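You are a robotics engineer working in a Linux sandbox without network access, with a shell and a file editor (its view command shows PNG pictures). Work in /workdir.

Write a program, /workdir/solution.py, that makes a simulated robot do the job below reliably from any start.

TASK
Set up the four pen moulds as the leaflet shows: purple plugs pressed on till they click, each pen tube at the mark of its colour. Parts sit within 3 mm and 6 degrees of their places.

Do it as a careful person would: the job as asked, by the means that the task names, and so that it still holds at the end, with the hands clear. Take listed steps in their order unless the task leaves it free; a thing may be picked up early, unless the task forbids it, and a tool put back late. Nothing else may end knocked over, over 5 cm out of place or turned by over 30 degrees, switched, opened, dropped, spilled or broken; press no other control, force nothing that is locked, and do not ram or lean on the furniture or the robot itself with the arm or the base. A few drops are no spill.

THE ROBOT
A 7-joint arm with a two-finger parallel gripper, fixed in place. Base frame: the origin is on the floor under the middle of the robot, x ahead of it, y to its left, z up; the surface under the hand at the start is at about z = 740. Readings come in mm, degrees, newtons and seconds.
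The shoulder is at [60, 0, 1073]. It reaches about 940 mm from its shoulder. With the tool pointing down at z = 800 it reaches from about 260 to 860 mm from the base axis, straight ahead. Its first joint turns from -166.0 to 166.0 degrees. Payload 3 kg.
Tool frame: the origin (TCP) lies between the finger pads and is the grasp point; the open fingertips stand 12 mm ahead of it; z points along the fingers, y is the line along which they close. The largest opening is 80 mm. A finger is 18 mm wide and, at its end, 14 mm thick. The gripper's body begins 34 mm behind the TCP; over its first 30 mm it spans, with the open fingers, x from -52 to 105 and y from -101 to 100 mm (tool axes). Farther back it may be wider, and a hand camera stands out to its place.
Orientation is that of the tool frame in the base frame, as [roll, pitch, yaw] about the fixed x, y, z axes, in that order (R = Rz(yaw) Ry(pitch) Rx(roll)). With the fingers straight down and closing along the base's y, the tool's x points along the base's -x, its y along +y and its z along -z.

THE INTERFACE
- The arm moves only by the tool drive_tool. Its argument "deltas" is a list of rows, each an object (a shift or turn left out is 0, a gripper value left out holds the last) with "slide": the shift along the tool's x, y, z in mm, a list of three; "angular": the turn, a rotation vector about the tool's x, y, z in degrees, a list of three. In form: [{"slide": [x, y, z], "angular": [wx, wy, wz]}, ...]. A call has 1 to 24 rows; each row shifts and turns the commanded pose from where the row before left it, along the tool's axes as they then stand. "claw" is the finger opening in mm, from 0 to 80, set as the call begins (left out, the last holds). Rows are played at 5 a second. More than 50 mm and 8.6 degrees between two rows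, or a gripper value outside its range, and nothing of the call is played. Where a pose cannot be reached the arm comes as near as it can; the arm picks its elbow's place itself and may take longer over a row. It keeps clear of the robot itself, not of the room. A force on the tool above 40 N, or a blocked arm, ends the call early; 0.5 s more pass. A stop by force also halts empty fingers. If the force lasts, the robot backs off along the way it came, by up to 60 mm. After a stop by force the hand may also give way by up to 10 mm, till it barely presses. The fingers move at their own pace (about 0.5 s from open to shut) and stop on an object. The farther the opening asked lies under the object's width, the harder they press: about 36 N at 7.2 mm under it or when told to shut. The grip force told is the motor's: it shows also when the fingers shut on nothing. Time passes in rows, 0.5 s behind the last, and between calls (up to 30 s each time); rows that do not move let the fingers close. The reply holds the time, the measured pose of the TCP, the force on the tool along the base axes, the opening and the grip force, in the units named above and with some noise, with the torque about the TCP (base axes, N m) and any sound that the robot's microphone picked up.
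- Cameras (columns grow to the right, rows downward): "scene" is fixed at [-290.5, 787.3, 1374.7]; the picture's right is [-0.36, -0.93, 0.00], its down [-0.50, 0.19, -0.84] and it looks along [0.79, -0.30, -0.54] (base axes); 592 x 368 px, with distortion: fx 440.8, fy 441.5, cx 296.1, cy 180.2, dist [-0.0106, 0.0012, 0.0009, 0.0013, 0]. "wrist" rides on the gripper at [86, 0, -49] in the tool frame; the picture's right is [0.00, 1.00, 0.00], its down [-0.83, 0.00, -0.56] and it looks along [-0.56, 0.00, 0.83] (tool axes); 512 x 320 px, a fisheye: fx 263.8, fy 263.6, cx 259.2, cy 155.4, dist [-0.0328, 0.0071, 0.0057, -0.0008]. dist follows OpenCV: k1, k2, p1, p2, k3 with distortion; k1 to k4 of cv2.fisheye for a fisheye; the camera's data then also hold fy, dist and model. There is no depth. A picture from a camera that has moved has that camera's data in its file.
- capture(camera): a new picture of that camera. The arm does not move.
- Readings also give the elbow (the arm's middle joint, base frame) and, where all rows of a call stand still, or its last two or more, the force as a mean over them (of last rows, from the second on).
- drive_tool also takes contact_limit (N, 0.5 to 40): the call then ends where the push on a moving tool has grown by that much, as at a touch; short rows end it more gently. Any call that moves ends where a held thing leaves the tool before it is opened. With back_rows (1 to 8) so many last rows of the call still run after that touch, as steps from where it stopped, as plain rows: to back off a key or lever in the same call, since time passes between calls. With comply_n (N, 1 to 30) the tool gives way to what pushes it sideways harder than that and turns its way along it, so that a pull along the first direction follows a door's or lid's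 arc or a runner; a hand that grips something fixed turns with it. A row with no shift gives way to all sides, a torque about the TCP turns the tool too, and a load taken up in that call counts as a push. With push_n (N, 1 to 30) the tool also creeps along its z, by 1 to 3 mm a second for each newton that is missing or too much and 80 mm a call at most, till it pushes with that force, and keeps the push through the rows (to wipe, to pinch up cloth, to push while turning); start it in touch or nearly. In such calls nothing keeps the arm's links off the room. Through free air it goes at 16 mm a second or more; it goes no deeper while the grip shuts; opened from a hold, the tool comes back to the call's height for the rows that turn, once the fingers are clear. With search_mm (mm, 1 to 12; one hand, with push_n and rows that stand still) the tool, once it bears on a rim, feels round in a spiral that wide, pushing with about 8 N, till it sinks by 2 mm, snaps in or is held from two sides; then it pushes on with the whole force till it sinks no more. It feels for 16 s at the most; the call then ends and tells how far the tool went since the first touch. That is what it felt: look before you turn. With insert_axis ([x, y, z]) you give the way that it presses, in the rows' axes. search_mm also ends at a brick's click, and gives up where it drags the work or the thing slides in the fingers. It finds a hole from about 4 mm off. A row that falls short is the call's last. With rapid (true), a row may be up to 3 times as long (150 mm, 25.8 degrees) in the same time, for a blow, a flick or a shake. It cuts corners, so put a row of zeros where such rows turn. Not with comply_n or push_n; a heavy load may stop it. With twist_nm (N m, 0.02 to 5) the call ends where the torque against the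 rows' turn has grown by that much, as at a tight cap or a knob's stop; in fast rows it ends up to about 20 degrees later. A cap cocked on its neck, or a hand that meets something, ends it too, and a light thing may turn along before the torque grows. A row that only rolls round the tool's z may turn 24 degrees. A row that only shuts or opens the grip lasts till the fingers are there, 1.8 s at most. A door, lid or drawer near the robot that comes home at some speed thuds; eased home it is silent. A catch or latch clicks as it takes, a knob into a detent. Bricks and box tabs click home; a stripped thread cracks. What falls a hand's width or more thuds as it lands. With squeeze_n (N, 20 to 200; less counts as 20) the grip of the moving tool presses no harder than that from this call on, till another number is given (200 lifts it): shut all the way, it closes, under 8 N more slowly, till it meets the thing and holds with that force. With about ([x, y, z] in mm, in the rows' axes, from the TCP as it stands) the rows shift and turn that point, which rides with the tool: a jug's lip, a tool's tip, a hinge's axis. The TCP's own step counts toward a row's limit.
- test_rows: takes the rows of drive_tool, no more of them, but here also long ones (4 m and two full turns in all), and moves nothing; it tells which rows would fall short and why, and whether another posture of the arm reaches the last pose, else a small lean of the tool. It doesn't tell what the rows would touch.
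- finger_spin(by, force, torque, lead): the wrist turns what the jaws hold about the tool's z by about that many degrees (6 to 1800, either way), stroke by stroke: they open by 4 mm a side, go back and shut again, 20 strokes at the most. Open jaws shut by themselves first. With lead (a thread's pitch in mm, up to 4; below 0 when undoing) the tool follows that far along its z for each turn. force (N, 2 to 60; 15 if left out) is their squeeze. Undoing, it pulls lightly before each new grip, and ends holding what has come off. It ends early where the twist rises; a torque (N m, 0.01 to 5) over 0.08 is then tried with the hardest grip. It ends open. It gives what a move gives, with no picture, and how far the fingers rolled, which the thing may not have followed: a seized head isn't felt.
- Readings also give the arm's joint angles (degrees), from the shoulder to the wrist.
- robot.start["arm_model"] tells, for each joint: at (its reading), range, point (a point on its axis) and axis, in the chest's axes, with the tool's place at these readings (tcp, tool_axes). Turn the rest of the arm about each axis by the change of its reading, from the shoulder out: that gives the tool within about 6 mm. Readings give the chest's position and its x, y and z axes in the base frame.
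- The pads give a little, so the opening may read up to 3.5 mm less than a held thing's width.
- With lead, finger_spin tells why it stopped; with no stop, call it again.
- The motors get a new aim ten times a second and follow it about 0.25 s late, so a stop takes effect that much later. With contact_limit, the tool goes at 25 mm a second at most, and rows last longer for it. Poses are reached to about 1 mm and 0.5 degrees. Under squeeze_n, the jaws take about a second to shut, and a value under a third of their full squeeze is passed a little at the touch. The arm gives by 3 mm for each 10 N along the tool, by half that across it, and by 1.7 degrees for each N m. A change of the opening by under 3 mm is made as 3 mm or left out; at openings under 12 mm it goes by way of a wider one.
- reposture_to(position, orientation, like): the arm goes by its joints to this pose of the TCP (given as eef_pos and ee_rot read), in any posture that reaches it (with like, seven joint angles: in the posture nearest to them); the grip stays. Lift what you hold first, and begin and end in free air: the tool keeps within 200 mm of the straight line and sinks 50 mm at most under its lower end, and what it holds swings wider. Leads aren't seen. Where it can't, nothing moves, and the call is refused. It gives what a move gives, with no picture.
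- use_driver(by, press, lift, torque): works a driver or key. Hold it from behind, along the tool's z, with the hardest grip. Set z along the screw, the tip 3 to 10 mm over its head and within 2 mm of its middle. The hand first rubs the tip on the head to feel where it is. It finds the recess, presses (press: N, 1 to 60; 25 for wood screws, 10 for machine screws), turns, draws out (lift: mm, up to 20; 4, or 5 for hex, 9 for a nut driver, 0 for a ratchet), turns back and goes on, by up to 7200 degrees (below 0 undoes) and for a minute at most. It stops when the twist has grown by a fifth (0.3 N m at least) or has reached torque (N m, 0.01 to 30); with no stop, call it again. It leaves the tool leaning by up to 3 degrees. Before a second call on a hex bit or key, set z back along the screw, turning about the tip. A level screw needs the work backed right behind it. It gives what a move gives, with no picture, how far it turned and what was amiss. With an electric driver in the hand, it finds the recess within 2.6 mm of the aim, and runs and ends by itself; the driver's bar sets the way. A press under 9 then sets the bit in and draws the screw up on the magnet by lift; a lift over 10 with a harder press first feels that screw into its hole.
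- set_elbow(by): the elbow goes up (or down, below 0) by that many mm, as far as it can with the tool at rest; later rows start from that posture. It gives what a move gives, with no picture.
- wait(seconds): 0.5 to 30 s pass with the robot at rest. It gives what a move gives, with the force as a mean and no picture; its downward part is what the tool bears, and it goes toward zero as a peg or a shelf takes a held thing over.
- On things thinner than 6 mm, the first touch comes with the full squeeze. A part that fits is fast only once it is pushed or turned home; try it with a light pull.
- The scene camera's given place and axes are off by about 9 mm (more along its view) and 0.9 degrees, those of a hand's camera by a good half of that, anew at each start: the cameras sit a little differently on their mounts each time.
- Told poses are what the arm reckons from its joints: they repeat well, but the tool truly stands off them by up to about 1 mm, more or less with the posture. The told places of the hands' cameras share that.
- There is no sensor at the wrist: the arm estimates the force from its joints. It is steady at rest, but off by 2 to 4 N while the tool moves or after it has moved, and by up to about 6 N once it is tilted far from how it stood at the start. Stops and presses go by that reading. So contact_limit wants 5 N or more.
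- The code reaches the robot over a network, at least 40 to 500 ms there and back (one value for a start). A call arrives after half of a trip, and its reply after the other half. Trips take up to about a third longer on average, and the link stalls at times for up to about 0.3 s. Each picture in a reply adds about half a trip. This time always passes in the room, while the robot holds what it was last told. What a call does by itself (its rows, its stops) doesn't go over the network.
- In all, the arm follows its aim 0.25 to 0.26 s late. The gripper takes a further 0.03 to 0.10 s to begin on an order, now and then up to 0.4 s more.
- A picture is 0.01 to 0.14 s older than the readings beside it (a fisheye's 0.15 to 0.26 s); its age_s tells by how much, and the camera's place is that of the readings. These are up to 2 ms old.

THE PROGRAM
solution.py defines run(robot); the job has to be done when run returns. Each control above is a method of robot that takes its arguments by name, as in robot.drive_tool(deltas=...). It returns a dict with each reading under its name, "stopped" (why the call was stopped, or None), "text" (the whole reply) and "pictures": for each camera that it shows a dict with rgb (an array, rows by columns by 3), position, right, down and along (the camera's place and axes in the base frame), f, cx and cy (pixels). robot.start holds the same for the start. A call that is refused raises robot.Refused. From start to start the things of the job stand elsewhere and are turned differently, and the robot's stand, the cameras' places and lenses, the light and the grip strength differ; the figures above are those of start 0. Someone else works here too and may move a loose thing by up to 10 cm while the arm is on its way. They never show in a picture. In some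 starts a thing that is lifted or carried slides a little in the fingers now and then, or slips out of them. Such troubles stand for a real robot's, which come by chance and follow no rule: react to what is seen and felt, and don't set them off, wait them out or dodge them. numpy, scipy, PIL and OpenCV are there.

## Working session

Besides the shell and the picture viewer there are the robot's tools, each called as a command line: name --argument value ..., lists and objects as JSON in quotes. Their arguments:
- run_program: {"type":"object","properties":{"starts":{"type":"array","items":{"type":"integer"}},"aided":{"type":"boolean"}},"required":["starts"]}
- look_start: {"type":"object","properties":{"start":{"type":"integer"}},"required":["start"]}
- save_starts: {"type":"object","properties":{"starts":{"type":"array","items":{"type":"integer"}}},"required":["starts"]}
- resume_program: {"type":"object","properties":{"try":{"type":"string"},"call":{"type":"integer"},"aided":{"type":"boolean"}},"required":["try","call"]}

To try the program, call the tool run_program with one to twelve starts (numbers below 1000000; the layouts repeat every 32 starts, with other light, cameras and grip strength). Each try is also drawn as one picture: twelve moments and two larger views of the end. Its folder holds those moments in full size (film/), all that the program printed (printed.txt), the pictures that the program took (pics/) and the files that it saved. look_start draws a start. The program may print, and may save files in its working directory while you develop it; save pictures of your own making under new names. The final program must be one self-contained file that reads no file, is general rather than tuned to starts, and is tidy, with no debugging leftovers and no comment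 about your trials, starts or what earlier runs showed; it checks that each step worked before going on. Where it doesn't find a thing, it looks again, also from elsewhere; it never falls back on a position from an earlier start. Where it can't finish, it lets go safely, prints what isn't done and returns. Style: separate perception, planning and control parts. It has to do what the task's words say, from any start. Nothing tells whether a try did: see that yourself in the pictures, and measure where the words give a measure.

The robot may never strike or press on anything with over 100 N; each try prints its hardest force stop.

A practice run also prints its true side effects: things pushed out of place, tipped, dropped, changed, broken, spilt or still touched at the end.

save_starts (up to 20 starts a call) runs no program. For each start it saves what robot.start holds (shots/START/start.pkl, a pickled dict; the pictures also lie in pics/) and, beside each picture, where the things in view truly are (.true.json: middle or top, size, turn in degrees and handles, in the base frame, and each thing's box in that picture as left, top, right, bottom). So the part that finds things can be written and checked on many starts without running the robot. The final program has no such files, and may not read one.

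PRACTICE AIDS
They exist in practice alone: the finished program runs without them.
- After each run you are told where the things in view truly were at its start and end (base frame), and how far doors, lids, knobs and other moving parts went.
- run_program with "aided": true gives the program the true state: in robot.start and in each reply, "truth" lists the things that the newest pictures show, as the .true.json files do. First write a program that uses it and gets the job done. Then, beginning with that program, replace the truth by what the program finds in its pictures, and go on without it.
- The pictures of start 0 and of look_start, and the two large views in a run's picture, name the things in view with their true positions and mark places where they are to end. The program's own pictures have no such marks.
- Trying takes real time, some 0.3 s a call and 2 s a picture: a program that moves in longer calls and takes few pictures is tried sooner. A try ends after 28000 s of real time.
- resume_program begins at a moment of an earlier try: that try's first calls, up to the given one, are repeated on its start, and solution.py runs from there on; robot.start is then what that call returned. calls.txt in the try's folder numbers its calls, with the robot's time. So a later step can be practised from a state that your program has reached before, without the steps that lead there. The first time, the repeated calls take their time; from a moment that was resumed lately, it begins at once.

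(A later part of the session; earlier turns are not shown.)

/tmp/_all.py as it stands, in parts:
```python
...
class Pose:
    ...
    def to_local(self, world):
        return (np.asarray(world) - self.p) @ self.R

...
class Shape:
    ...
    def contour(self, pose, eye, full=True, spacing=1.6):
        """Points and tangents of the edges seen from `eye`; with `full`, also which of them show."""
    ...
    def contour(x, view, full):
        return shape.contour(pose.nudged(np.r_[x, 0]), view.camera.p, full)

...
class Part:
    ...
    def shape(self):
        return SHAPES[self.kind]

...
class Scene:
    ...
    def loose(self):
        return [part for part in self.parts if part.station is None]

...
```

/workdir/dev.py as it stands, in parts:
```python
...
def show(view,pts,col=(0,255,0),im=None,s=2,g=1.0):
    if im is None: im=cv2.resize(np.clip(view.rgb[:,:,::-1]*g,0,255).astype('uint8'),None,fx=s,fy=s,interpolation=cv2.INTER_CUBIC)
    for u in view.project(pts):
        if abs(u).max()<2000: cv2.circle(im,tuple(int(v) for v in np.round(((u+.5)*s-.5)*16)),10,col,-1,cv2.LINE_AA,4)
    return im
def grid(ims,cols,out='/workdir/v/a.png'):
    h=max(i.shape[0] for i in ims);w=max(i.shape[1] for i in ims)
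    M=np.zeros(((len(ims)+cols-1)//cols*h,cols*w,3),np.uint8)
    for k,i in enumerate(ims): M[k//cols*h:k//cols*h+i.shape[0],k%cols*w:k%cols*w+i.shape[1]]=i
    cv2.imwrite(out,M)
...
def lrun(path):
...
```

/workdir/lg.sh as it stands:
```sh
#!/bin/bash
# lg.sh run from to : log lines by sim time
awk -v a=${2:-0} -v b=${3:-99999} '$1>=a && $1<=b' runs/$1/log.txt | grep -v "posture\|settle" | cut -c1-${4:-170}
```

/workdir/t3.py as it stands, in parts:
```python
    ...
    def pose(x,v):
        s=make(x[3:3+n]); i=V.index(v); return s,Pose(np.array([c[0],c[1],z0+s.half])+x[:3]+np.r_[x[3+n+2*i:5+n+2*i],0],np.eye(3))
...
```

run_program --starts '[1,2,9,10,12,13,14,15,16,17,18,20]' --aided true

```text
start 1: the program ran to its end; ended at 1037 s after 528 calls; force stops 0; side effects: none; picture: runs/020_start1/film.png
truly, at the start (base frame, mm): pen mould base middle [603.0, -79.0, 766.0], turned -174.0 degrees; pen tube middle [692.0, 260.0, 782.0], turned 34.0 degrees; top stopper middle [603.0, -437.0, 764.0], turned 74.0 degrees; clear sleeve middle [455.0, -390.0, 755.0], turned -95.0 degrees; pen tube middle [613.0, 268.0, 782.0], turned 117.0 degrees; top stopper middle [513.0, -308.0, 764.0], turned 179.0 degrees; clear sleeve middle [630.0, -521.0, 792.0], turned -29.0 degrees; pen tube middle [645.0, 190.0, 782.0], turned -3.0 degrees; top stopper middle [749.0, -200.0, 752.0], turned -173.0 degrees; clear sleeve middle [690.0, -457.0, 792.0], turned -152.0 degrees; pen tube middle [569.0, 204.0, 782.0], turned 166.0 degrees; top stopper middle [538.0, -524.0, 764.0], turned 82.0 degrees; clear sleeve middle [554.0, -457.0, 792.0], turned 172.0 degrees; foot plug middle [580.0, 108.0, 769.0], turned -34.0 degrees; foot plug middle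 [569.0, 33.0, 769.0], turned 135.0 degrees; foot plug middle [689.0, 94.0, 769.0], turned 40.0 degrees
truly, at the end (base frame, mm): pen mould base middle [603.0, -79.0, 766.0], turned -174.0 degrees; pen tube middle [696.0, -78.0, 824.0], turned 41.0 degrees; top stopper middle [511.0, -97.0, 854.0], turned -68.0 degrees; clear sleeve middle [512.0, -96.0, 823.0], turned -145.0 degrees; pen tube middle [634.0, -85.0, 823.0], turned 124.0 degrees; top stopper middle [696.0, -78.0, 855.0], turned -174.0 degrees; clear sleeve middle [635.0, -84.0, 824.0], turned -22.0 degrees; pen tube middle [573.0, -90.0, 823.0], turned 4.0 degrees; top stopper middle [573.0, -90.0, 854.0], turned -165.0 degrees; clear sleeve middle [573.0, -90.0, 824.0], turned -145.0 degrees; pen tube middle [511.0, -97.0, 822.0], turned 158.0 degrees; top stopper middle [634.0, -84.0, 855.0], turned -136.0 degrees; clear sleeve middle [697.0, -78.0, 825.0], turned 178.0 degrees; foot plug middle [635.0, -84.0, 790.0], turned -72.0 degrees; foot plug middle [696.0, -78.0, 791.0], turned 143.0 degrees; foot plug middle [511.0, -96.0, 789.0], turned 32.0 degrees
All four moulds are set up.
real 692s cpu 54s sim 1037s calls 528 pics 114

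start 2: the program ran to its end; ended at 1409 s after 870 calls; force stops 0; side effects: none; picture: runs/020_start2/film.png
truly, at the start (base frame, mm): pen mould base middle [555.0, -35.0, 765.0], turned 6.0 degrees; pen tube middle [560.0, 308.0, 782.0], turned 77.0 degrees; top stopper middle [679.0, -372.0, 747.0], turned 84.0 degrees; clear sleeve middle [477.0, -377.0, 792.0], turned 179.0 degrees; pen tube middle [530.0, 408.0, 748.0], turned 179.0 degrees; top stopper middle [616.0, -403.0, 764.0], turned -17.0 degrees; clear sleeve middle [514.0, -433.0, 792.0], turned -33.0 degrees; pen tube middle [632.0, 278.0, 782.0], turned 37.0 degrees; top stopper middle [706.0, -260.0, 752.0], turned 27.0 degrees; clear sleeve middle [548.0, -167.0, 792.0], turned 147.0 degrees; pen tube middle [522.0, 280.0, 782.0], turned -45.0 degrees; top stopper middle [432.0, -206.0, 748.0], turned 91.0 degrees; clear sleeve middle [746.0, -455.0, 755.0], turned -136.0 degrees; foot plug middle [481.0, 232.0, 769.0], turned -90.0 degrees; foot plug middle [500.0, 153.0, 769.0], turned -52.0 degrees; foot plug middle [588.0, 211.0, 769.0], turned -174.0 degrees
truly, at the end (base frame, mm): pen mould base middle [556.0, -35.0, 765.0], turned 6.0 degrees; pen tube middle [463.0, -37.0, 822.0], turned 83.0 degrees; top stopper middle [524.0, -30.0, 854.0], turned -125.0 degrees; clear sleeve middle [477.0, -377.0, 792.0], turned 179.0 degrees; pen tube middle [524.0, -30.0, 822.0], turned 140.0 degrees; top stopper middle [463.0, -36.0, 854.0], turned -56.0 degrees; clear sleeve middle [514.0, -433.0, 792.0], turned -33.0 degrees; pen tube middle [586.0, -24.0, 822.0], turned 44.0 degrees; top stopper middle [778.0, -281.0, 748.0], turned 75.0 degrees; clear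 sleeve middle [548.0, -167.0, 792.0], turned 147.0 degrees; pen tube middle [647.0, -16.0, 822.0], turned -39.0 degrees; top stopper middle [586.0, -23.0, 854.0], turned 9.0 degrees; clear sleeve middle [746.0, -455.0, 755.0], turned -136.0 degrees; foot plug middle [524.0, -30.0, 789.0], turned 82.0 degrees; foot plug middle [462.0, -37.0, 789.0], turned -47.0 degrees; foot plug middle [647.0, -17.0, 789.0], turned 117.0 degrees
Setback: the fingers have missed the stopper.
Setback: no stopper could be taken.
Setback: no stopper could be taken.
Setback: no stopper could be taken.
Setback: no stopper could be taken.
Setback: no stopper could be taken.
Setback: no stopper could be taken.
Setback: no stopper could be taken.
Setback: no stopper could be taken.
Setback: no stopper could be taken.
Not done: blue mould: stopper; red mould: sleeve; yellow mould: sleeve; green mould: sleeve; blue mould: sleeve
real 921s cpu 163s sim 1409s calls 870 pics 244

start 9: the program ran to its end; ended at 907 s after 589 calls; force stops 0; side effects: none; picture: runs/020_start9/film.png
truly, at the start (base frame, mm): pen mould base middle [568.0, -176.0, 766.0], turned -11.0 degrees; pen tube middle [620.0, 125.0, 782.0], turned 14.0 degrees; top stopper middle [456.0, -307.0, 764.0], turned -89.0 degrees; clear sleeve middle [544.0, -486.0, 792.0], turned -77.0 degrees; pen tube middle [486.0, 146.0, 782.0], turned -66.0 degrees; top stopper middle [661.0, -478.0, 752.0], turned 141.0 degrees; clear sleeve middle [492.0, -529.0, 792.0], turned 158.0 degrees; pen tube middle [612.0, 88.0, 782.0], turned -118.0 degrees; top stopper middle [648.0, -273.0, 764.0], turned -78.0 degrees; clear sleeve middle [627.0, -525.0, 792.0], turned 99.0 degrees; pen tube middle [559.0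, 78.0, 782.0], turned -55.0 degrees; top stopper middle [508.0, -372.0, 764.0], turned -66.0 degrees; clear sleeve middle [494.0, -464.0, 792.0], turned -99.0 degrees; foot plug middle [453.0, 12.0, 769.0], turned 96.0 degrees; foot plug middle [510.0, -41.0, 769.0], turned -21.0 degrees; foot plug middle [602.0, 46.0, 769.0], turned 0.0 degrees
truly, at the end (base frame, mm): pen mould base middle [569.0, -177.0, 766.0], turned -11.0 degrees; pen tube middle [480.0, -151.0, 824.0], turned 3.0 degrees; top stopper middle [481.0, -151.0, 855.0], turned -100.0 degrees; clear sleeve middle [602.0, -174.0, 824.0], turned -88.0 degrees; pen tube middle [541.0, -163.0, 823.0], turned -78.0 degrees; top stopper middle [663.0, -187.0, 853.0], turned -17.0 degrees; clear sleeve middle [541.0, -163.0, 824.0], turned 147.0 degrees; pen tube middle [602.0, -175.0, 823.0], turned -175.0 degrees; top stopper middle [542.0, -163.0, 855.0], turned -149.0 degrees; clear sleeve middle [662.0, -187.0, 823.0], turned 89.0 degrees; pen tube middle [663.0, -187.0, 822.0], turned -66.0 degrees; top stopper middle [602.0, -175.0, 854.0], turned -18.0 degrees; clear sleeve middle [480.0, -150.0, 825.0], turned 129.0 degrees; foot plug middle [480.0, -151.0, 791.0], turned 175.0 degrees; foot plug middle [540.0, -163.0, 790.0], turned -45.0 degrees; foot plug middle [601.0, -175.0, 790.0], turned -116.0 degrees
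Setback: the part has slipped out of the fingers.
All four moulds are set up.
real 674s cpu 55s sim 907s calls 589 pics 119

start 10: the program ran to its end; ended at 1176 s after 703 calls; force stops 0; side effects: none; picture: runs/020_start10/film.png
truly, at the start (base frame, mm): pen mould base middle [582.0, 381.0, 767.0], turned -45.0 degrees; pen tube middle [333.0, 713.0, 782.0], turned -74.0 degrees; top stopper middle [533.0, 294.0, 747.0], turned -44.0 degrees; clear sleeve middle [909.0, 170.0, 792.0], turned 109.0 degrees; pen tube middle [307.0, 744.0, 748.0], turned -141.0 degrees; top stopper middle [822.0, 61.0, 764.0], turned -122.0 degrees; clear sleeve middle [786.0, 167.0, 792.0], turned -73.0 degrees; pen tube middle [393.0, 642.0, 782.0], turned -166.0 degrees; top stopper middle [674.0, 457.0, 764.0], turned -24.0 degrees; clear sleeve middle [880.0, 329.0, 754.0], turned 135.0 degrees; pen tube middle [318.0, 566.0, 782.0], turned -113.0 degrees; top stopper middle [846.0, 165.0, 764.0], turned -26.0 degrees; clear sleeve middle [632.0, 136.0, 755.0], turned 136.0 degrees; foot plug middle [362.0, 540.0, 769.0], turned -94.0 degrees; foot plug middle [462.0, 520.0, 769.0], turned 45.0 degrees; foot plug middle [420.0, 602.0, 769.0], turned -143.0 degrees
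truly, at the end (base frame, mm): pen mould base middle [582.0, 381.0, 767.0], turned -45.0 degrees; pen tube middle [521.0, 452.0, 824.0], turned -119.0 degrees; top stopper middle [609.0, 364.0, 856.0], turned -119.0 degrees; clear sleeve middle [565.0, 408.0, 825.0], turned -55.0 degrees; pen tube middle [565.0, 408.0, 824.0], turned 122.0 degrees; top stopper middle [566.0, 408.0, 856.0], turned 173.0 degrees; clear sleeve middle [521.0, 451.0, 825.0], turned 78.0 degrees; pen tube middle [609.0, 364.0, 824.0], turned 149.0 degrees; top stopper middle [521.0, 452.0, 856.0], turned 141.0 degrees; clear sleeve middle [653.0, 321.0, 825.0], turned 46.0 degrees; pen tube middle [654.0, 321.0, 824.0], turned -180.0 degrees; top stopper middle [654.0, 321.0, 856.0], turned -138.0 degrees; clear sleeve middle [609.0, 364.0, 825.0], turned 142.0 degrees; foot plug middle [653.0, 321.0, 791.0], turned -137.0 degrees; foot plug middle [521.0, 452.0, 791.0], turned 91.0 degrees; foot plug middle [565.0, 408.0, 791.0], turned -99.0 degrees
Setback: the part has slipped out of the fingers.
Setback: the part has slipped out of the fingers.
Setback: the part has slipped out of the fingers.
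Setback: the fingers do not get round the sleeve.
All four moulds are set up.
real 805s cpu 92s sim 1176s calls 703 pics 156

start 12: the program ran to its end; ended at 1056 s after 561 calls; force stops 0; side effects: none; picture: runs/020_start12/film.png
truly, at the start (base frame, mm): pen mould base middle [453.0, 408.0, 766.0], turned -142.0 degrees; pen tube middle [327.0, 701.0, 782.0], turned -18.0 degrees; top stopper middle [722.0, 38.0, 747.0], turned 128.0 degrees; clear sleeve middle [530.0, 170.0, 755.0], turned -44.0 degrees; pen tube middle [209.0, 593.0, 782.0], turned -3.0 degrees; top stopper middle [670.0, 192.0, 764.0], turned 23.0 degrees; clear sleeve middle [632.0, 231.0, 792.0], turned 136.0 degrees; pen tube middle [344.0, 657.0, 782.0], turned -45.0 degrees; top stopper middle [611.0, 481.0, 752.0], turned 97.0 degrees; clear sleeve middle [667.0, 48.0, 755.0], turned 132.0 degrees; pen tube middle [299.0, 612.0, 782.0], turned -45.0 degrees; top stopper middle [769.0, 88.0, 764.0], turned -79.0 degrees; clear sleeve middle [855.0, 199.0, 792.0], turned 84.0 degrees; foot plug middle [277.0, 550.0, 769.0], turned 168.0 degrees; foot plug middle [301.0, 467.0, 763.0], turned -48.0 degrees; foot plug middle [364.0, 573.0, 769.0], turned -77.0 degrees
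truly, at the end (base frame, mm): pen mould base middle [454.0, 409.0, 766.0], turned -142.0 degrees; pen tube middle [531.0, 459.0, 824.0], turned -25.0 degrees; top stopper middle [385.0, 344.0, 853.0], turned 89.0 degrees; clear sleeve middle [435.0, 383.0, 823.0], turned 0.0 degrees; pen tube middle [483.0, 421.0, 823.0], turned -9.0 degrees; top stopper middle [434.0, 383.0, 854.0], turned 166.0 degrees; clear sleeve middle [532.0, 459.0, 825.0], turned 129.0 degrees; pen tube middle [434.0, 383.0, 822.0], turned -82.0 degrees; top stopper middle [483.0, 421.0, 855.0], turned 90.0 degrees; clear sleeve middle [386.0, 345.0, 823.0], turned -147.0 degrees; pen tube middle [385.0, 345.0, 822.0], turned -52.0 degrees; top stopper middle [531.0, 459.0, 855.0], turned -86.0 degrees; clear sleeve middle [483.0, 421.0, 824.0], turned 122.0 degrees; foot plug middle [532.0, 459.0, 791.0], turned 116.0 degrees; foot plug middle [386.0, 345.0, 789.0], turned -83.0 degrees; foot plug middle [483.0, 421.0, 790.0], turned -129.0 degrees
Setback: the stopper has swung round in the fingers.
All four moulds are set up.
real 728s cpu 58s sim 1056s calls 561 pics 120

start 13: the program ran to its end; ended at 1256 s after 722 calls; force stops 0; side effects: none; picture: runs/020_start13/film.png
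truly, at the start (base frame, mm): pen mould base middle [553.0, 412.0, 766.0], turned -132.0 degrees; pen tube middle [246.0, 747.0, 782.0], turned -98.0 degrees; top stopper middle [801.0, 300.0, 747.0], turned -38.0 degrees; clear sleeve middle [673.0, 60.0, 754.0], turned -10.0 degrees; pen tube middle [135.0, 718.0, 782.0], turned -164.0 degrees; top stopper middle [347.0, 428.0, 752.0], turned -93.0 degrees; clear sleeve middle [558.0, 265.0, 792.0], turned -31.0 degrees; pen tube middle [274.0, 728.0, 782.0], turned -45.0 degrees; top stopper middle [539.0, 563.0, 747.0], turned -50.0 degrees; clear sleeve middle [721.0, 340.0, 792.0], turned -170.0 degrees; pen tube middle [183.0, 649.0, 782.0], turned -19.0 degrees; top stopper middle [687.0, 249.0, 764.0], turned 112.0 degrees; clear sleeve middle [682.0, 184.0, 792.0], turned -89.0 degrees; foot plug middle [217.0, 571.0, 769.0], turned -96.0 degrees; foot plug middle [256.0, 507.0, 763.0], turned -86.0 degrees; foot plug middle [320.0, 681.0, 769.0], turned 45.0 degrees
truly, at the end (base frame, mm): pen mould base middle [554.0, 412.0, 766.0], turned -132.0 degrees; pen tube middle [622.0, 476.0, 822.0], turned -94.0 degrees; top stopper middle [498.0, 338.0, 855.0], turned -20.0 degrees; clear sleeve middle [497.0, 337.0, 825.0], turned 64.0 degrees; pen tube middle [581.0, 430.0, 823.0], turned -161.0 degrees; top stopper middle [581.0, 431.0, 854.0], turned -90.0 degrees; clear sleeve middle [622.0, 475.0, 823.0], turned -57.0 degrees; pen tube middle [539.0, 384.0, 823.0], turned -117.0 degrees; top stopper middle [539.0, 385.0, 855.0], turned 42.0 degrees; clear sleeve middle [581.0, 430.0, 824.0], turned 148.0 degrees; pen tube middle [498.0, 338.0, 824.0], turned -16.0 degrees; top stopper middle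 [623.0, 477.0, 853.0], turned 115.0 degrees; clear sleeve middle [539.0, 384.0, 824.0], turned -86.0 degrees; foot plug middle [622.0, 476.0, 789.0], turned -108.0 degrees; foot plug middle [497.0, 338.0, 791.0], turned 149.0 degrees; foot plug middle [539.0, 384.0, 790.0], turned 108.0 degrees
Setback: the fingers do not get round the stopper.
Setback: the fingers do not get round the stopper.
All four moulds are set up.
real 830s cpu 80s sim 1256s calls 722 pics 159

start 14: the program ran to its end; ended at 925 s after 578 calls; force stops 0; side effects: none; picture: runs/020_start14/film.png
truly, at the start (base frame, mm): pen mould base middle [579.0, 338.0, 766.0], turned 40.0 degrees; pen tube middle [315.0, 733.0, 748.0], turned 44.0 degrees; top stopper middle [558.0, 460.0, 764.0], turned -108.0 degrees; clear sleeve middle [912.0, 169.0, 792.0], turned 98.0 degrees; pen tube middle [373.0, 587.0, 782.0], turned 88.0 degrees; top stopper middle [647.0, 289.0, 764.0], turned 152.0 degrees; clear sleeve middle [708.0, 88.0, 755.0], turned 132.0 degrees; pen tube middle [423.0, 592.0, 782.0], turned -134.0 degrees; top stopper middle [710.0, 432.0, 764.0], turned 145.0 degrees; clear sleeve middle [840.0, 48.0, 792.0], turned -28.0 degrees; pen tube middle [353.0, 541.0, 782.0], turned -167.0 degrees; top stopper middle [686.0, 265.0, 764.0], turned 17.0 degrees; clear sleeve middle [894.0, 92.0, 792.0], turned -35.0 degrees; foot plug middle [401.0, 518.0, 769.0], turned -153.0 degrees; foot plug middle [494.0, 425.0, 769.0], turned -93.0 degrees; foot plug middle [472.0, 603.0, 769.0], turned 46.0 degrees
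truly, at the end (base frame, mm): pen mould base middle [579.0, 337.0, 766.0], turned 40.0 degrees; pen tube middle [502.0, 284.0, 821.0], turned -109.0 degrees; top stopper middle [550.0, 323.0, 854.0], turned -25.0 degrees; clear sleeve middle [597.0, 363.0, 824.0], turned -43.0 degrees; pen tube middle [550.0, 323.0, 822.0], turned 83.0 degrees; top stopper middle [502.0, 283.0, 853.0], turned 86.0 degrees; clear sleeve middle [646.0, 402.0, 825.0], turned 71.0 degrees; pen tube middle [597.0, 363.0, 823.0], turned -140.0 degrees; top stopper middle [645.0, 402.0, 855.0], turned 124.0 degrees; clear sleeve middle [502.0, 283.0, 822.0], turned -34.0 degrees; pen tube middle [645.0, 402.0, 824.0], turned -172.0 degrees; top stopper middle [597.0, 362.0, 855.0], turned -93.0 degrees; clear sleeve middle [549.0, 323.0, 823.0], turned -7.0 degrees; foot plug middle [550.0, 324.0, 789.0], turned 125.0 degrees; foot plug middle [502.0, 284.0, 788.0], turned -99.0 degrees; foot plug middle [598.0, 363.0, 790.0], turned 99.0 degrees
Setback: the part has slipped out of the fingers.
All four moulds are set up.
real 694s cpu 59s sim 925s calls 578 pics 125

start 15: the program ran to its end; ended at 1013 s after 583 calls; force stops 0; side effects: none; picture: runs/020_start15/film.png
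truly, at the start (base frame, mm): pen mould base middle [553.0, 385.0, 767.0], turned 87.0 degrees; pen tube middle [311.0, 683.0, 782.0], turned -146.0 degrees; top stopper middle [830.0, 41.0, 764.0], turned -50.0 degrees; clear sleeve middle [880.0, 255.0, 755.0], turned 137.0 degrees; pen tube middle [321.0, 604.0, 782.0], turned -123.0 degrees; top stopper middle [756.0, 50.0, 764.0], turned -82.0 degrees; clear sleeve middle [612.0, 193.0, 792.0], turned 147.0 degrees; pen tube middle [375.0, 581.0, 782.0], turned 14.0 degrees; top stopper middle [754.0, 294.0, 764.0], turned 92.0 degrees; clear sleeve middle [812.0, 164.0, 792.0], turned 140.0 degrees; pen tube middle [335.0, 576.0, 782.0], turned -45.0 degrees; top stopper middle [781.0, 125.0, 764.0], turned -116.0 degrees; clear sleeve middle [661.0, 159.0, 792.0], turned 8.0 degrees; foot plug middle [330.0, 484.0, 769.0], turned 96.0 degrees; foot plug middle [386.0, 437.0, 769.0], turned 160.0 degrees; foot plug middle [425.0, 610.0, 769.0], turned -41.0 degrees
truly, at the end (base frame, mm): pen mould base middle [552.0, 385.0, 767.0], turned 87.0 degrees; pen tube middle [540.0, 293.0, 824.0], turned -135.0 degrees; top stopper middle [546.0, 417.0, 856.0], turned -39.0 degrees; clear sleeve middle [549.0, 478.0, 825.0], turned -147.0 degrees; pen tube middle [543.0, 354.0, 824.0], turned -145.0 degrees; top stopper middle [540.0, 293.0, 856.0], turned -70.0 degrees; clear sleeve middle [539.0, 292.0, 825.0], turned 100.0 degrees; pen tube middle [546.0, 417.0, 824.0], turned 26.0 degrees; top stopper middle [549.0, 479.0, 856.0], turned 119.0 degrees; clear sleeve middle [546.0, 417.0, 825.0], turned 162.0 degrees; pen tube middle [549.0, 478.0, 824.0], turned -123.0 degrees; top stopper middle [543.0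, 355.0, 856.0], turned 90.0 degrees; clear sleeve middle [542.0, 355.0, 825.0], turned 20.0 degrees; foot plug middle [543.0, 354.0, 791.0], turned 93.0 degrees; foot plug middle [540.0, 292.0, 791.0], turned 157.0 degrees; foot plug middle [549.0, 478.0, 791.0], turned -44.0 degrees
Setback: the part has slipped out of the fingers.
Setback: the part has slipped out of the fingers.
All four moulds are set up.
real 710s cpu 70s sim 1013s calls 583 pics 132

start 16: the program ran to its end; ended at 996 s after 568 calls; force stops 0; side effects: none; picture: runs/020_start16/film.png
truly, at the start (base frame, mm): pen mould base middle [543.0, -54.0, 766.0], turned 175.0 degrees; pen tube middle [676.0, 355.0, 782.0], turned 138.0 degrees; top stopper middle [624.0, -330.0, 764.0], turned -127.0 degrees; clear sleeve middle [527.0, -224.0, 792.0], turned -91.0 degrees; pen tube middle [601.0, 374.0, 782.0], turned 165.0 degrees; top stopper middle [584.0, -361.0, 764.0], turned 141.0 degrees; clear sleeve middle [756.0, -361.0, 754.0], turned -90.0 degrees; pen tube middle [658.0, 271.0, 782.0], turned -90.0 degrees; top stopper middle [705.0, -241.0, 764.0], turned -112.0 degrees; clear sleeve middle [656.0, -419.0, 792.0], turned 165.0 degrees; pen tube middle [603.0, 304.0, 782.0], turned -99.0 degrees; top stopper middle [511.0, -135.0, 764.0], turned -89.0 degrees; clear sleeve middle [455.0, -340.0, 755.0], turned -90.0 degrees; foot plug middle [464.0, 204.0, 751.0], turned 74.0 degrees; foot plug middle [556.0, 65.0, 769.0], turned -142.0 degrees; foot plug middle [635.0, 223.0, 769.0], turned -78.0 degrees
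truly, at the end (base frame, mm): pen mould base middle [543.0, -54.0, 766.0], turned 175.0 degrees; pen tube middle [634.0, -71.0, 824.0], turned 132.0 degrees; top stopper middle [573.0, -65.0, 855.0], turned -43.0 degrees; clear sleeve middle [634.0, -71.0, 825.0], turned -96.0 degrees; pen tube middle [573.0, -64.0, 823.0], turned 160.0 degrees; top stopper middle [634.0, -71.0, 855.0], turned 45.0 degrees; clear sleeve middle [450.0, -53.0, 822.0], turned 100.0 degrees; pen tube middle [511.0, -59.0, 822.0], turned -96.0 degrees; top stopper middle [511.0, -59.0, 854.0], turned -118.0 degrees; clear sleeve middle [572.0, -65.0, 824.0], turned 160.0 degrees; pen tube middle [449.0, -53.0, 821.0], turned -105.0 degrees; top stopper middle [449.0, -53.0, 853.0], turned 11.0 degrees; clear sleeve middle [511.0, -59.0, 823.0], turned 33.0 degrees; foot plug middle [450.0, -53.0, 788.0], turned -129.0 degrees; foot plug middle [635.0, -71.0, 791.0], turned -148.0 degrees; foot plug middle [511.0, -59.0, 789.0], turned -143.0 degrees
Setback: the fingers have missed the plug.
All four moulds are set up.
real 689s cpu 64s sim 995s calls 568 pics 126

start 17: the program ran to its end; ended at 855 s after 515 calls; force stops 0; side effects: none; picture: runs/020_start17/film.png
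truly, at the start (base frame, mm): pen mould base middle [625.0, -118.0, 766.0], turned -159.0 degrees; pen tube middle [696.0, 316.0, 782.0], turned 27.0 degrees; top stopper middle [621.0, -408.0, 764.0], turned 53.0 degrees; clear sleeve middle [580.0, -286.0, 792.0], turned 158.0 degrees; pen tube middle [593.0, 257.0, 782.0], turned -133.0 degrees; top stopper middle [743.0, -321.0, 764.0], turned 0.0 degrees; clear sleeve middle [572.0, -376.0, 792.0], turned 55.0 degrees; pen tube middle [713.0, 242.0, 782.0], turned 12.0 degrees; top stopper middle [795.0, -311.0, 752.0], turned 50.0 degrees; clear sleeve middle [555.0, -558.0, 754.0], turned 162.0 degrees; pen tube middle [593.0, 193.0, 782.0], turned 143.0 degrees; top stopper middle [749.0, -504.0, 764.0], turned -3.0 degrees; clear sleeve middle [573.0, -460.0, 792.0], turned -47.0 degrees; foot plug middle [644.0, 155.0, 769.0], turned 0.0 degrees; foot plug middle [649.0, 21.0, 769.0], turned 143.0 degrees; foot plug middle [708.0, 155.0, 769.0], turned 0.0 degrees
truly, at the end (base frame, mm): pen mould base middle [625.0, -118.0, 766.0], turned -159.0 degrees; pen tube middle [714.0, -91.0, 824.0], turned 34.0 degrees; top stopper middle [714.0, -91.0, 856.0], turned 60.0 degrees; clear sleeve middle [714.0, -91.0, 825.0], turned 165.0 degrees; pen tube middle [656.0, -114.0, 823.0], turned -127.0 degrees; top stopper middle [598.0, -136.0, 854.0], turned 6.0 degrees; clear sleeve middle [656.0, -114.0, 824.0], turned 62.0 degrees; pen tube middle [598.0, -136.0, 823.0], turned 19.0 degrees; top stopper middle [656.0, -113.0, 855.0], turned 28.0 degrees; clear sleeve middle [540.0, -158.0, 823.0], turned 37.0 degrees; pen tube middle [540.0, -159.0, 822.0], turned 148.0 degrees; top stopper middle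 [540.0, -158.0, 853.0], turned -116.0 degrees; clear sleeve middle [598.0, -137.0, 824.0], turned -40.0 degrees; foot plug middle [656.0, -114.0, 790.0], turned 6.0 degrees; foot plug middle [714.0, -91.0, 791.0], turned 150.0 degrees; foot plug middle [541.0, -159.0, 789.0], turned -24.0 degrees
All four moulds are set up.
real 648s cpu 55s sim 854s calls 515 pics 113

start 18: the program ran to its end; ended at 980 s after 542 calls; force stops 0; side effects: none; picture: runs/020_start18/film.png
truly, at the start (base frame, mm): pen mould base middle [644.0, 388.0, 766.0], turned 38.0 degrees; pen tube middle [380.0, 667.0, 782.0], turned -127.0 degrees; top stopper middle [423.0, 358.0, 748.0], turned -57.0 degrees; clear sleeve middle [861.0, 182.0, 792.0], turned 162.0 degrees; pen tube middle [324.0, 617.0, 782.0], turned 168.0 degrees; top stopper middle [787.0, 151.0, 764.0], turned -164.0 degrees; clear sleeve middle [887.0, 110.0, 792.0], turned 146.0 degrees; pen tube middle [427.0, 656.0, 782.0], turned -47.0 degrees; top stopper middle [607.0, 473.0, 764.0], turned -32.0 degrees; clear sleeve middle [761.0, 91.0, 792.0], turned -148.0 degrees; pen tube middle [364.0, 536.0, 782.0], turned 179.0 degrees; top stopper middle [690.0, 173.0, 764.0], turned -66.0 degrees; clear sleeve middle [672.0, 249.0, 792.0], turned 157.0 degrees; foot plug middle [392.0, 498.0, 769.0], turned 165.0 degrees; foot plug middle [521.0, 447.0, 769.0], turned -54.0 degrees; foot plug middle [445.0, 577.0, 769.0], turned 71.0 degrees
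truly, at the end (base frame, mm): pen mould base middle [644.0, 387.0, 766.0], turned 39.0 degrees; pen tube middle [567.0, 336.0, 824.0], turned 153.0 degrees; top stopper middle [713.0, 452.0, 853.0], turned 150.0 degrees; clear sleeve middle [664.0, 413.0, 824.0], turned 112.0 degrees; pen tube middle [615.0, 374.0, 823.0], turned 164.0 degrees; top stopper middle [664.0, 413.0, 854.0], turned -152.0 degrees; clear sleeve middle [712.0, 452.0, 823.0], turned 157.0 degrees; pen tube middle [664.0, 413.0, 823.0], turned -51.0 degrees; top stopper middle [616.0, 375.0, 855.0], turned 53.0 degrees; clear sleeve middle [616.0, 374.0, 824.0], turned -153.0 degrees; pen tube middle [712.0, 452.0, 822.0], turned 174.0 degrees; top stopper middle [568.0, 336.0, 855.0], turned -130.0 degrees; clear sleeve middle [567.0, 336.0, 825.0], turned 152.0 degrees; foot plug middle [566.0, 336.0, 791.0], turned -110.0 degrees; foot plug middle [615.0, 374.0, 790.0], turned -59.0 degrees; foot plug middle [663.0, 413.0, 790.0], turned 22.0 degrees
All four moulds are set up.
real 690s cpu 53s sim 980s calls 542 pics 114

start 20: the program ran to its end; ended at 1076 s after 547 calls; force stops 0; side effects: none; picture: runs/020_start20/film.png
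truly, at the start (base frame, mm): pen mould base middle [555.0, 396.0, 766.0], turned 50.0 degrees; pen tube middle [265.0, 748.0, 782.0], turned -125.0 degrees; top stopper middle [719.0, 155.0, 764.0], turned -41.0 degrees; clear sleeve middle [712.0, 208.0, 792.0], turned 168.0 degrees; pen tube middle [144.0, 719.0, 748.0], turned -128.0 degrees; top stopper middle [751.0, 127.0, 764.0], turned -55.0 degrees; clear sleeve middle [813.0, 190.0, 792.0], turned -92.0 degrees; pen tube middle [317.0, 719.0, 782.0], turned 92.0 degrees; top stopper middle [559.0, 519.0, 764.0], turned 171.0 degrees; clear sleeve middle [641.0, 279.0, 792.0], turned 122.0 degrees; pen tube middle [267.0, 698.0, 782.0], turned -119.0 degrees; top stopper middle [781.0, 161.0, 764.0], turned 152.0 degrees; clear sleeve middle [862.0, 228.0, 792.0], turned -71.0 degrees; foot plug middle [301.0, 601.0, 769.0], turned -38.0 degrees; foot plug middle [375.0, 482.0, 769.0], turned 172.0 degrees; foot plug middle [382.0, 658.0, 769.0], turned -93.0 degrees
truly, at the end (base frame, mm): pen mould base middle [555.0, 396.0, 766.0], turned 50.0 degrees; pen tube middle [489.0, 329.0, 822.0], turned -135.0 degrees; top stopper middle [489.0, 330.0, 853.0], turned 98.0 degrees; clear sleeve middle [529.0, 377.0, 824.0], turned 173.0 degrees; pen tube middle [528.0, 377.0, 822.0], turned -115.0 degrees; top stopper middle [528.0, 377.0, 854.0], turned -65.0 degrees; clear sleeve middle [568.0, 425.0, 824.0], turned -87.0 degrees; pen tube middle [568.0, 425.0, 823.0], turned 96.0 degrees; top stopper middle [568.0, 425.0, 855.0], turned -110.0 degrees; clear sleeve middle [489.0, 329.0, 823.0], turned 111.0 degrees; pen tube middle [608.0, 472.0, 824.0], turned -114.0 degrees; top stopper middle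 [608.0, 472.0, 855.0], turned 96.0 degrees; clear sleeve middle [608.0, 472.0, 825.0], turned -97.0 degrees; foot plug middle [529.0, 377.0, 789.0], turned -33.0 degrees; foot plug middle [489.0, 329.0, 789.0], turned 162.0 degrees; foot plug middle [568.0, 425.0, 790.0], turned -163.0 degrees
All four moulds are set up.
real 724s cpu 53s sim 1075s calls 547 pics 118
```

```bash
cd /workdir; grep -n "TROUBLE" runs/020_start{2,10,12,13,16}/log.txt | cut -c1-110 | head -16; echo; grep -n -B14 -A16 "missed the stopper" runs/020_start2/log.txt | grep -v "posture\|base v" | cut -c1-170; wc -l v/mc0.txt; grep -c "NONE\|LOOP" v/mc0.txt
```

```text
runs/020_start2/log.txt:145:  545 c330 TROUBLE the fingers have missed the stopper
runs/020_start2/log.txt:185:  713 c435 TROUBLE no stopper could be taken
runs/020_start2/log.txt:192:  813 c501 TROUBLE no stopper could be taken
runs/020_start2/log.txt:198:  888 c543 TROUBLE no stopper could be taken
runs/020_start2/log.txt:204:  987 c610 TROUBLE no stopper could be taken
runs/020_start2/log.txt:211: 1060 c652 TROUBLE no stopper could be taken
runs/020_start2/log.txt:218: 1159 c719 TROUBLE no stopper could be taken
runs/020_start2/log.txt:226: 1232 c761 TROUBLE no stopper could be taken
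runs/020_start2/log.txt:235: 1333 c828 TROUBLE no stopper could be taken
runs/020_start2/log.txt:244: 1409 c870 TROUBLE no stopper could be taken
runs/020_start10/log.txt:79:  336 c223 TROUBLE the part has slipped out of the fingers
runs/020_start10/log.txt:129:  503 c323 TROUBLE the part has slipped out of the fingers
runs/020_start10/log.txt:181:  686 c426 TROUBLE the part has slipped out of the fingers
runs/020_start10/log.txt:285: 1079 c646 TROUBLE the fingers do not get round the sleeve
runs/020_start12/log.txt:177:  700 c384 TROUBLE the stopper has swung round in the fingers
runs/020_start13/log.txt:198:  822 c475 TROUBLE the fingers do not get round the stopper

131-  502 c305    gap 13.0
132-  511 c309    held v67 0.0 gap 13.0 stopper true [-0.9 -0.3 -0.5] tilt 1/0 
134-  514 c312    held v68 0.0 gap 13.0 stopper true [-0.7  0.4 -0.5] tilt 1/0 
136-  515 c313    feel [-0.2 -0.  -0. ] F [ 0.1  0.  -0.7] ang 0.3
137-  516 c314    settle [-0.2  0.1  0.1] aim [0. 0. 0.]
138-  519 c315    feel [-0.3  0.2  1. ] F [-0.6  0.7  0.8] ang 0.3
139-  523 c319    height v69 stopper 0 -0.1 1
140-  523 c319 TASK stopper tilt 0 at [ 149. -218.] r750 -> 1 slant 0 lean 0/0 cost 0.1+0.6+-0.0 open 25
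141-  537 c325    again v71 stopper 0.37 [1.6 0.8 0.1] tilt 0 err [-71.8  22.2   5.2] tilt 91
142-  539 c327    settle [-0.5 -0.3 -0.6] aim [0. 0. 0.]
143-  542 c328    feel [ 1.2 -0.1 -0.4] F [-0.5 -1.3  0.5] ang 0.2
144-  543 c329    gap 0.0
145:  545 c330 TROUBLE the fingers have missed the stopper
146-  560 c340    again v74 stopper 0.77 [ 69.6 -22.   -4.9] tilt 91 err [-2.1  0.2  0.3] tilt 91
147-  560 c340 TASK stopper tilt 90 at [ 121. -331.] r772 -> 1 slant -75 lean 15/75 cost 0.2+0.1+1.1 open 25
148-  572 c346    again v76 stopper 1.05 [ 0.3  0.5 -0.2] tilt 91 err [-1.7  0.4  1.3] tilt 91
149-  575 c348    settle [0.6 0.1 0.1] aim [0. 0. 0.]
150-  578 c349    feel [0.4 0.1 0.2] F [-1.3 -0.5 -0.8] ang 0.3
151-  579 c350    gap 13.0
152-  587 c354    held v77 0.0 gap 13.0 stopper true [-1.8  0.3  0.3] tilt 0/0 
154-  593 c357    held v78 0.0 gap 13.0 stopper true [-1.1  0.4  0.1] tilt 0/0 
156-  594 c358    feel [ 0.3  0.2 -0.6] F [-2.1  1.2 -0.6] ang 0.3
157-  595 c359    settle [ 0.3  0.3 -0.5] aim [0. 0. 0.]
158-  597 c360    feel [ 0.1 -0.  -0. ] F [-1.3  1.2  0. ] ang 0.3
159-  602 c364    height v79 stopper 1 None 1
161-  614 c369    elbow 40 [-36. -17.  40. 154.   8.  32.  34.]
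150 v/mc0.txt
18
```

```bash
cd /workdir && grep "NONE\|LOOP" v/mc0.txt | cut -c1-170; awk '{print $NF}' v/mc0.txt | tr -d s | sort -n | tail -5; grep -c nudge v/mc0.txt
```

```text
4 start7 stopper 3 tilt 180 base xy [-168.   32.] z-18 hd -173 r397 nudge15 nudge14 nudge15 nudge14 nudge15 nudge14 nudge15 LOOP 124s
9 start3 tube 3 tilt 90 base xy [41. 85.] z-19 hd -25 r504 NONE 9s
12 start6 stopper 1 tilt 180 base xy [  68. -116.] z-9 hd -162 r675 nudge14 nudge14 nudge14 nudge14 nudge14 nudge14 nudge14 LOOP 62s
14 start11 plug 3 tilt 120 base xy [105.  65.] z-18 hd -12 r466 NONE 2s
28 start4 stopper 3 tilt 180 base xy [150. 135.] z-21 hd 88 r481 nudge14 nudge14 nudge14 nudge14 nudge14 nudge14 nudge14 LOOP 143s
41 start11 stopper 3 tilt 180 base xy [131. 105.] z-17 hd 5 r432 nudge15 nudge15 nudge15 nudge14 nudge15 nudge14 nudge15 LOOP 90s
42 start0 plug 3 tilt 120 base xy [  79. -122.] z-9 hd 101 r677 nudge15 nudge14 nudge15 nudge14 nudge15 nudge14 nudge15 LOOP 69s
44 start30 stopper 0 tilt 180 base xy [ 186. -102.] z-18 hd -160 r743 nudge15 nudge24 nudge15 nudge24 nudge15 nudge24 nudge15 LOOP 63s
64 start4 stopper 3 tilt 180 base xy [-73. 108.] z-9 hd 88 r705 nudge15 nudge15 nudge15 nudge15 nudge15 nudge15 nudge15 LOOP 96s
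78 start0 stopper 1 tilt 180 base xy [-48. -53.] z-9 hd 33 r750 nudge120 nudge15 nudge14 nudge15 nudge25 nudge15 nudge14 LOOP 45s
83 start5 stopper 1 tilt 91 base xy [-4. 19.] z8 hd -72 r646 NONE 1s
86 start11 sleeve 2 tilt 90 base xy [ 46. -38.] z15 hd -147 r554 NONE 3s
109 start4 stopper 2 tilt 91 base xy [-67.  30.] z8 hd 65 r719 NONE 2s
130 start7 stopper 1 tilt 91 base xy [-38.  76.] z-25 hd 84 r494 NONE 1s
134 start30 sleeve 3 tilt 90 base xy [17. 84.] z-9 hd 157 r601 NONE 4s
137 start5 tube 3 tilt 90 base xy [-29.  38.] z8 hd 172 r657 NONE 2s
140 start11 stopper 2 tilt 91 base xy [-111.   32.] z8 hd 44 r683 NONE 1s
147 start6 plug 3 tilt 120 base xy [20. 83.] z-10 hd 17 r654 unblock nudge14 nudge14 nudge14 nudge14 nudge14 nudge14 LOOP 17s
69
90
96
124
143
12
```

```bash
cd /workdir && ./lg.sh 020_start2 660 830 170 | grep -v "base v"; cat > t36.py <<'E'
from dev import *
d,view,scene=lrun('runs/'+sys.argv[1])
ims=[]
for i in map(int,sys.argv[2:]):
    v=view(i); sc=scene(min(i+1,len(d['views'])-1))
    im=show(v,np.zeros((0,3)),s=1.5)
    for p in sc.loose():
        if v.camera.to_local(p.pose.p)[2]>0: im=show(v,p.shape.contour(p.pose,v.camera.p)[0][::4],im=im,s=1.5)
    cv2.putText(im,str(i),(8,24),0,.8,(0,255,255),2); ims.append(im)
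grid(ims,2)
E
python3 t36.py 020_start2 70 71 72 74
```

```text
  660 c395    held v87 0.0 gap 13.0 stopper true [ 0.9 -0.1  0.4] tilt 1/0 
  661 c396    feel [ 0.   0.3 -0.3] F [-0.9 -0.9 -2.7] ang 0.3
  664 c398    feel [ 0.1 -0.1 -0.9] F [-0.4 -0.5 -2.4] ang 0.3
  669 c402    height v88 stopper 2 -0.0 1
  669 c402 TASK None
  713 c435 STOCK v99 st0.57 sl0.89 sl0.86 sl0.73 sl0.58
  713 c435 TROUBLE no stopper could be taken
  713 c435 TASK None
  734 c444    again v102 stopper 0.83 [-3.5 -0.4 -0.2] tilt 91 err [-1.6  0.3  0.2] tilt 91
  734 c444 TASK None
  813 c501 STOCK v121 st0.63 sl1.05 sl1.01 sl0.81 sl0.59
  813 c501 TROUBLE no stopper could be taken
  813 c501 TASK None
```

View /workdir/v/a.png

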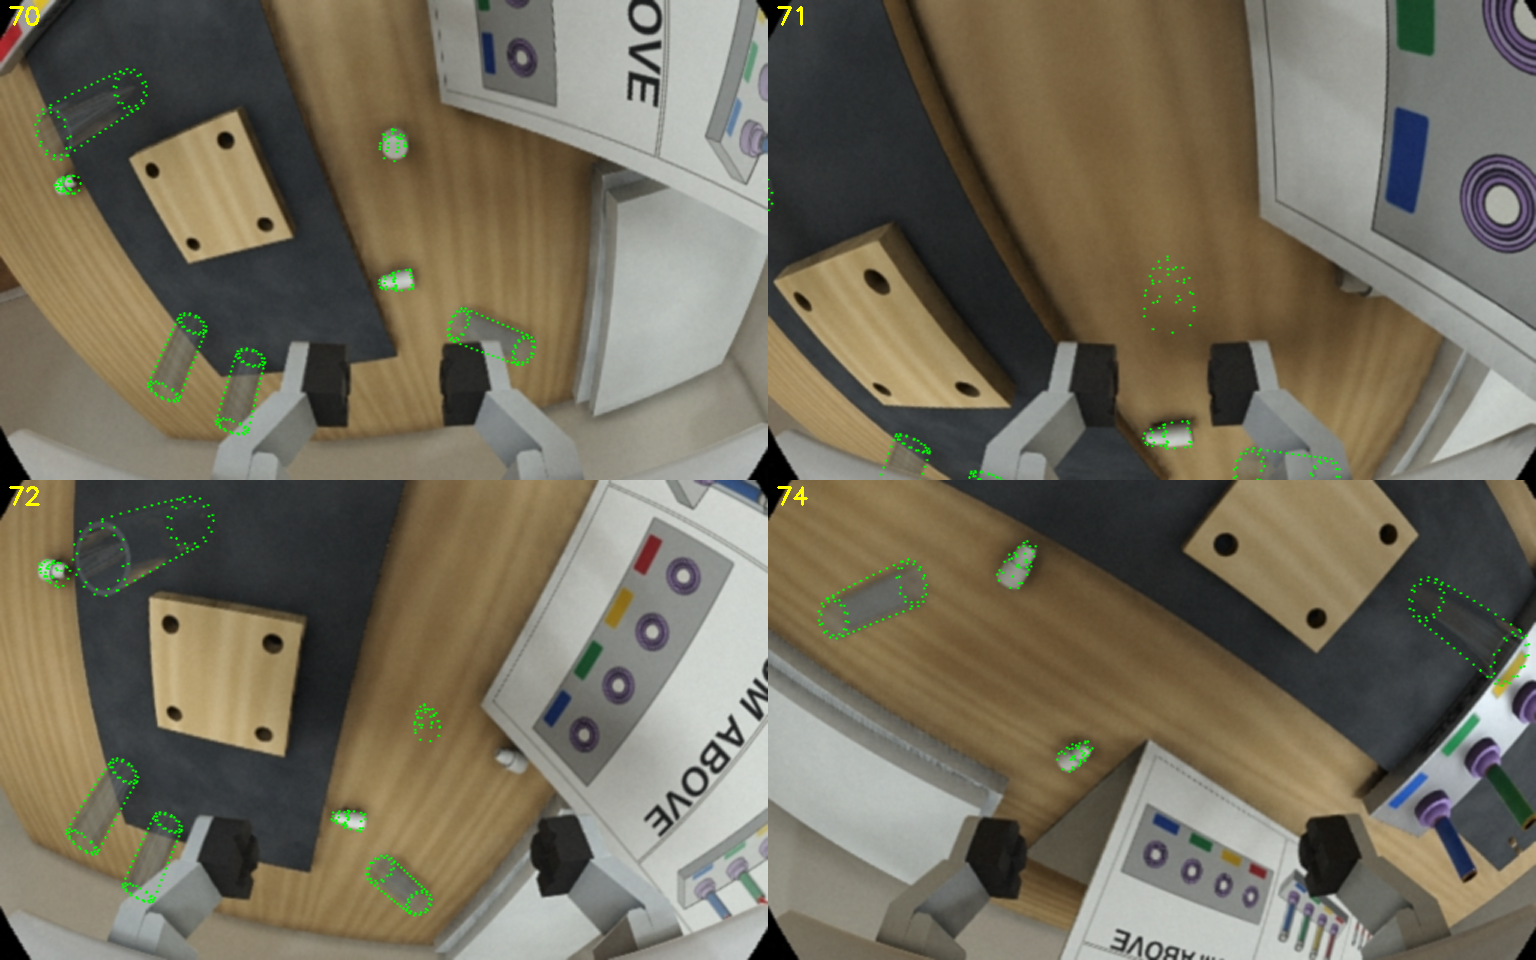

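```bash
cd /workdir && f(){ grep -B$3 -A$4 "$2" runs/$1/log.txt | grep -v "posture\|base v\|settle" | cut -c1-150; echo; }; f 020_start10 "get round" 6 8; f 020_start12 swung 8 12; f 020_start13 "get round" 5 4; f 020_start16 missed 6 5; for s in 9 10 14 15; do grep -A4 "left the tool" runs/020_start$s/log.txt | grep "stopped\|again" | cut -c1-110; done
```

```text
 1058 c636    height v140 sleeve 2 -0.9 1
 1058 c636 TASK sleeve tilt 89 at [ 149. -248.] r938 -> 3 slant -67 lean 25/67 cost 0.0+0.5+0.9 open 39
 1066 c638    elbow 33 [   5.   60.   26.   62.  -33.   38. -191.]
 1073 c643    again v142 sleeve 0.77 [ 0.1 -0.2 -0.4] tilt 90 err [-0.2 -0.8 -0.2] tilt 90
 1079 c646    feel [ 5.3 -0.6 15.5] F [-1.8  1.6  1.3] ang 1.4
 1079 c646 TROUBLE the fingers do not get round the sleeve
 1096 c657    again v145 sleeve 0.80 [-0.4 -0.1 -0.1] tilt 90 err [-0.6 -0.9 -0.3] tilt 90
 1096 c657 TASK sleeve tilt 89 at [ 149. -248.] r938 -> 3 slant -67 lean 22/67 cost 0.0+0.8+0.9 open 39
 1114 c664    again v147 sleeve 0.74 [ 0.4 -0.   0.2] tilt 90 err [-0.2 -0.9 -0.1] tilt 90
 1119 c666    feel [-0.3 -0.2  0.5] F [0.9 0.  2.6] ang 0.3
 1120 c667    gap 27.8
 1131 c672    held v148 0.0 gap 27.8 sleeve true [-0.7 -0.   1. ] tilt 180/0 

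  664 c366 TASK stopper tilt 90 at [-118. -392.] r723 -> 3 slant 67 lean 23/67 cost 0.2+0.6+0.9 open 25
  677 c372    again v81 stopper 1.03 [-0.1  0.3  0.1] tilt 91 err [0.3 0.4 0.7] tilt 91
  684 c375    feel [-0.5 -0.3 -0.6] F [-0.8 -3.3 -1. ] ang 0.3
  685 c376    gap 12.9
  697 c381    held v82 SWUNG gap 12.9 stopper true [ 1.  -0.4  0.6] tilt 1/0 
  700 c384    held v83 SWUNG gap 12.9 stopper true [0.6 0.1 0.7] tilt 1/0 
  700 c384 TROUBLE the stopper has swung round in the fingers
  715 c388    feel [ 0.3  0.7 -0.1] F [-0.4 -2.2  2.7] ang 0.3
  733 c399    again v86 stopper 1.17 [ 0.1  0.3 -0.3] tilt 91 err [0.2 1.  0.5] tilt 91
  733 c399 TASK stopper tilt 90 at [-44. 240.] r630 -> 3 slant -67 lean 23/68 cost 0.2+0.1+0.9 open 25
  748 c405    again v88 stopper 1.04 [0.2 0.2 0.1] tilt 91 err [0.4 1.2 0.6] tilt 91
  753 c407    feel [-0.1 -0.3 -0.4] F [-1.3 -1.1 -1.6] ang 0.1
  755 c408    gap 12.9
  764 c412    held v89 0.0 gap 12.9 stopper true [-1.4 -0.1  0.3] tilt 1/1 
  771 c415    held v90 0.0 gap 12.9 stopper true [-1.1  0.1 -0.1] tilt 1/0 

  803 c467    again v99 sleeve 1.00 [ 0.2 -0.6 -0.9] tilt 0 err [ 0.2  0.3 -0. ] tilt 0
  803 c467 TASK stopper tilt 90 at [ 122. -362.] r854 -> None slant 127 lean 36/37 cost 0.1+1.2+0.3 open 25
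  818 c473    again v101 stopper 0.54 [-0.2 -0.1  0.2] tilt 91 err [-0.5 -1.   1.2] tilt 91
  822 c475    feel [ 1.7 -1.2  4.9] F [-0.1  1.1 -0.6] ang 0.3
  822 c475 TROUBLE the fingers do not get round the stopper
  842 c487    again v104 stopper 1.04 [ 0.   0.  -0.4] tilt 91 err [-0.5 -1.   0.8] tilt 91
  842 c487 TASK stopper tilt 90 at [ 122. -362.] r854 -> None slant 127 lean 36/37 cost 0.1+2.1+0.3 open 25
  860 c494    again v106 stopper 0.56 [ 0.  -0.   0.4] tilt 91 err [-0.5 -1.1  1.2] tilt 91
  866 c497    feel [2. 0. 6.] F [-2.6  1.9 -0.5] ang 0.3
  866 c497 TROUBLE the fingers do not get round the stopper
  885 c509    again v109 stopper 1.04 [-0.1 -0.1 -0.3] tilt 91 err [-0.6 -1.1  0.9] tilt 91
  885 c509 TASK stopper tilt 90 at [ 122. -362.] r854 -> None slant 112 lean 21/22 cost 0.4+2.1+0.1 open 25
  904 c516    again v111 stopper 0.58 [0.4 0.4 0.3] tilt 91 err [-0.2 -0.7  1.2] tilt 91

  327 c188 TASK plug tilt 0 at [-58. 167.] r562 -> 3 slant 0 lean 0/0 cost 0.0+0.0+0.2 open 32
  339 c194    again v43 plug 0.33 [-0.3  0.   0.1] tilt 0 err [-12.8 -57.4  -0. ] tilt 0
  345 c196    feel [-0.6 -0.3  0.2] F [0.2 0.  1.2] ang 0.1
  346 c197    gap 0.0
  348 c198 TROUBLE the fingers have missed the plug
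  362 c208    again v46 plug 0.99 [13.4 56.8 -0.1] tilt 0 err [ 0.6 -0.6 -0.1] tilt 0
  362 c208 TASK plug tilt 0 at [-45. 224.] r590 -> 3 slant 0 lean 0/0 cost 0.0+0.0+0.2 open 32

  610 c402    stopped: stopped in row 9: the held thing left the tool; the commanded pose is now the measured 
  620 c411    again v85 stopper 1.04 [41.3 35.  -4.4] tilt 91 err [-0.3 -0.   1.9] tilt 91
  336 c223    stopped: stopped in row 9: the held thing left the tool; the commanded pose is now the measured 
  347 c232    again v51 blue tube 0.64 [-1.2 -1.3  0.2] tilt 0 err [-0.  -1.  -0.5] tilt 0
  358 c238    again v53 blue tube 0.82 [ 0.2 -0.1 -0.3] tilt 0 err [ 0.2 -1.2 -0.8] tilt 0
  503 c323    stopped: stopped in row 9: the held thing left the tool; the commanded pose is now the measured 
  514 c332    again v74 yellow tube 0.81 [-13.2 -38.7   6.9] tilt 71 err [ 0.2 -0.1 -2.6] tilt 106
  686 c426    stopped: stopped in row 6: the held thing left the tool; the commanded pose is now the measured 
  698 c436    again v97 stopper 1.13 [ 0.1  0.7 -0.2] tilt 0 err [-1.2 -0.3 -0.7] tilt 0
  711 c442    again v99 stopper 0.98 [ 0.1 -0.8  0.1] tilt 0 err [-1.1 -1.2 -0.5] tilt 0
  734 c466    stopped: stopped in row 6: the held thing left the tool; the commanded pose is now the measured 
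  747 c476    again v101 sleeve 1.07 [1.2 0.8 0.1] tilt 0 err [-0.5 -0.2 -1.1] tilt 0
  759 c482    again v103 sleeve 1.50 [-0.4  0.1 -0.1] tilt 0 err [-0.8 -0.1 -1.2] tilt 0
  381 c226    stopped: stopped in row 11: the held thing left the tool; the commanded pose is now the measured
  393 c235    again v51 yellow tube 0.00 [-0.5  0.4  0.1] tilt 0 err [-54.5  22.7  -0.1] tilt 0
  887 c515    stopped: stopped in row 5: the held thing left the tool; the commanded pose is now the measured 
  900 c525    again v118 sleeve 1.46 [ 0.7  0.3 -0.6] tilt 0 err [-0.2 -0.4 -0.5] tilt 0
  912 c531    again v120 sleeve 1.66 [-0.5 -0.2  0.4] tilt 0 err [-0.7 -0.6 -0.1] tilt 0
```

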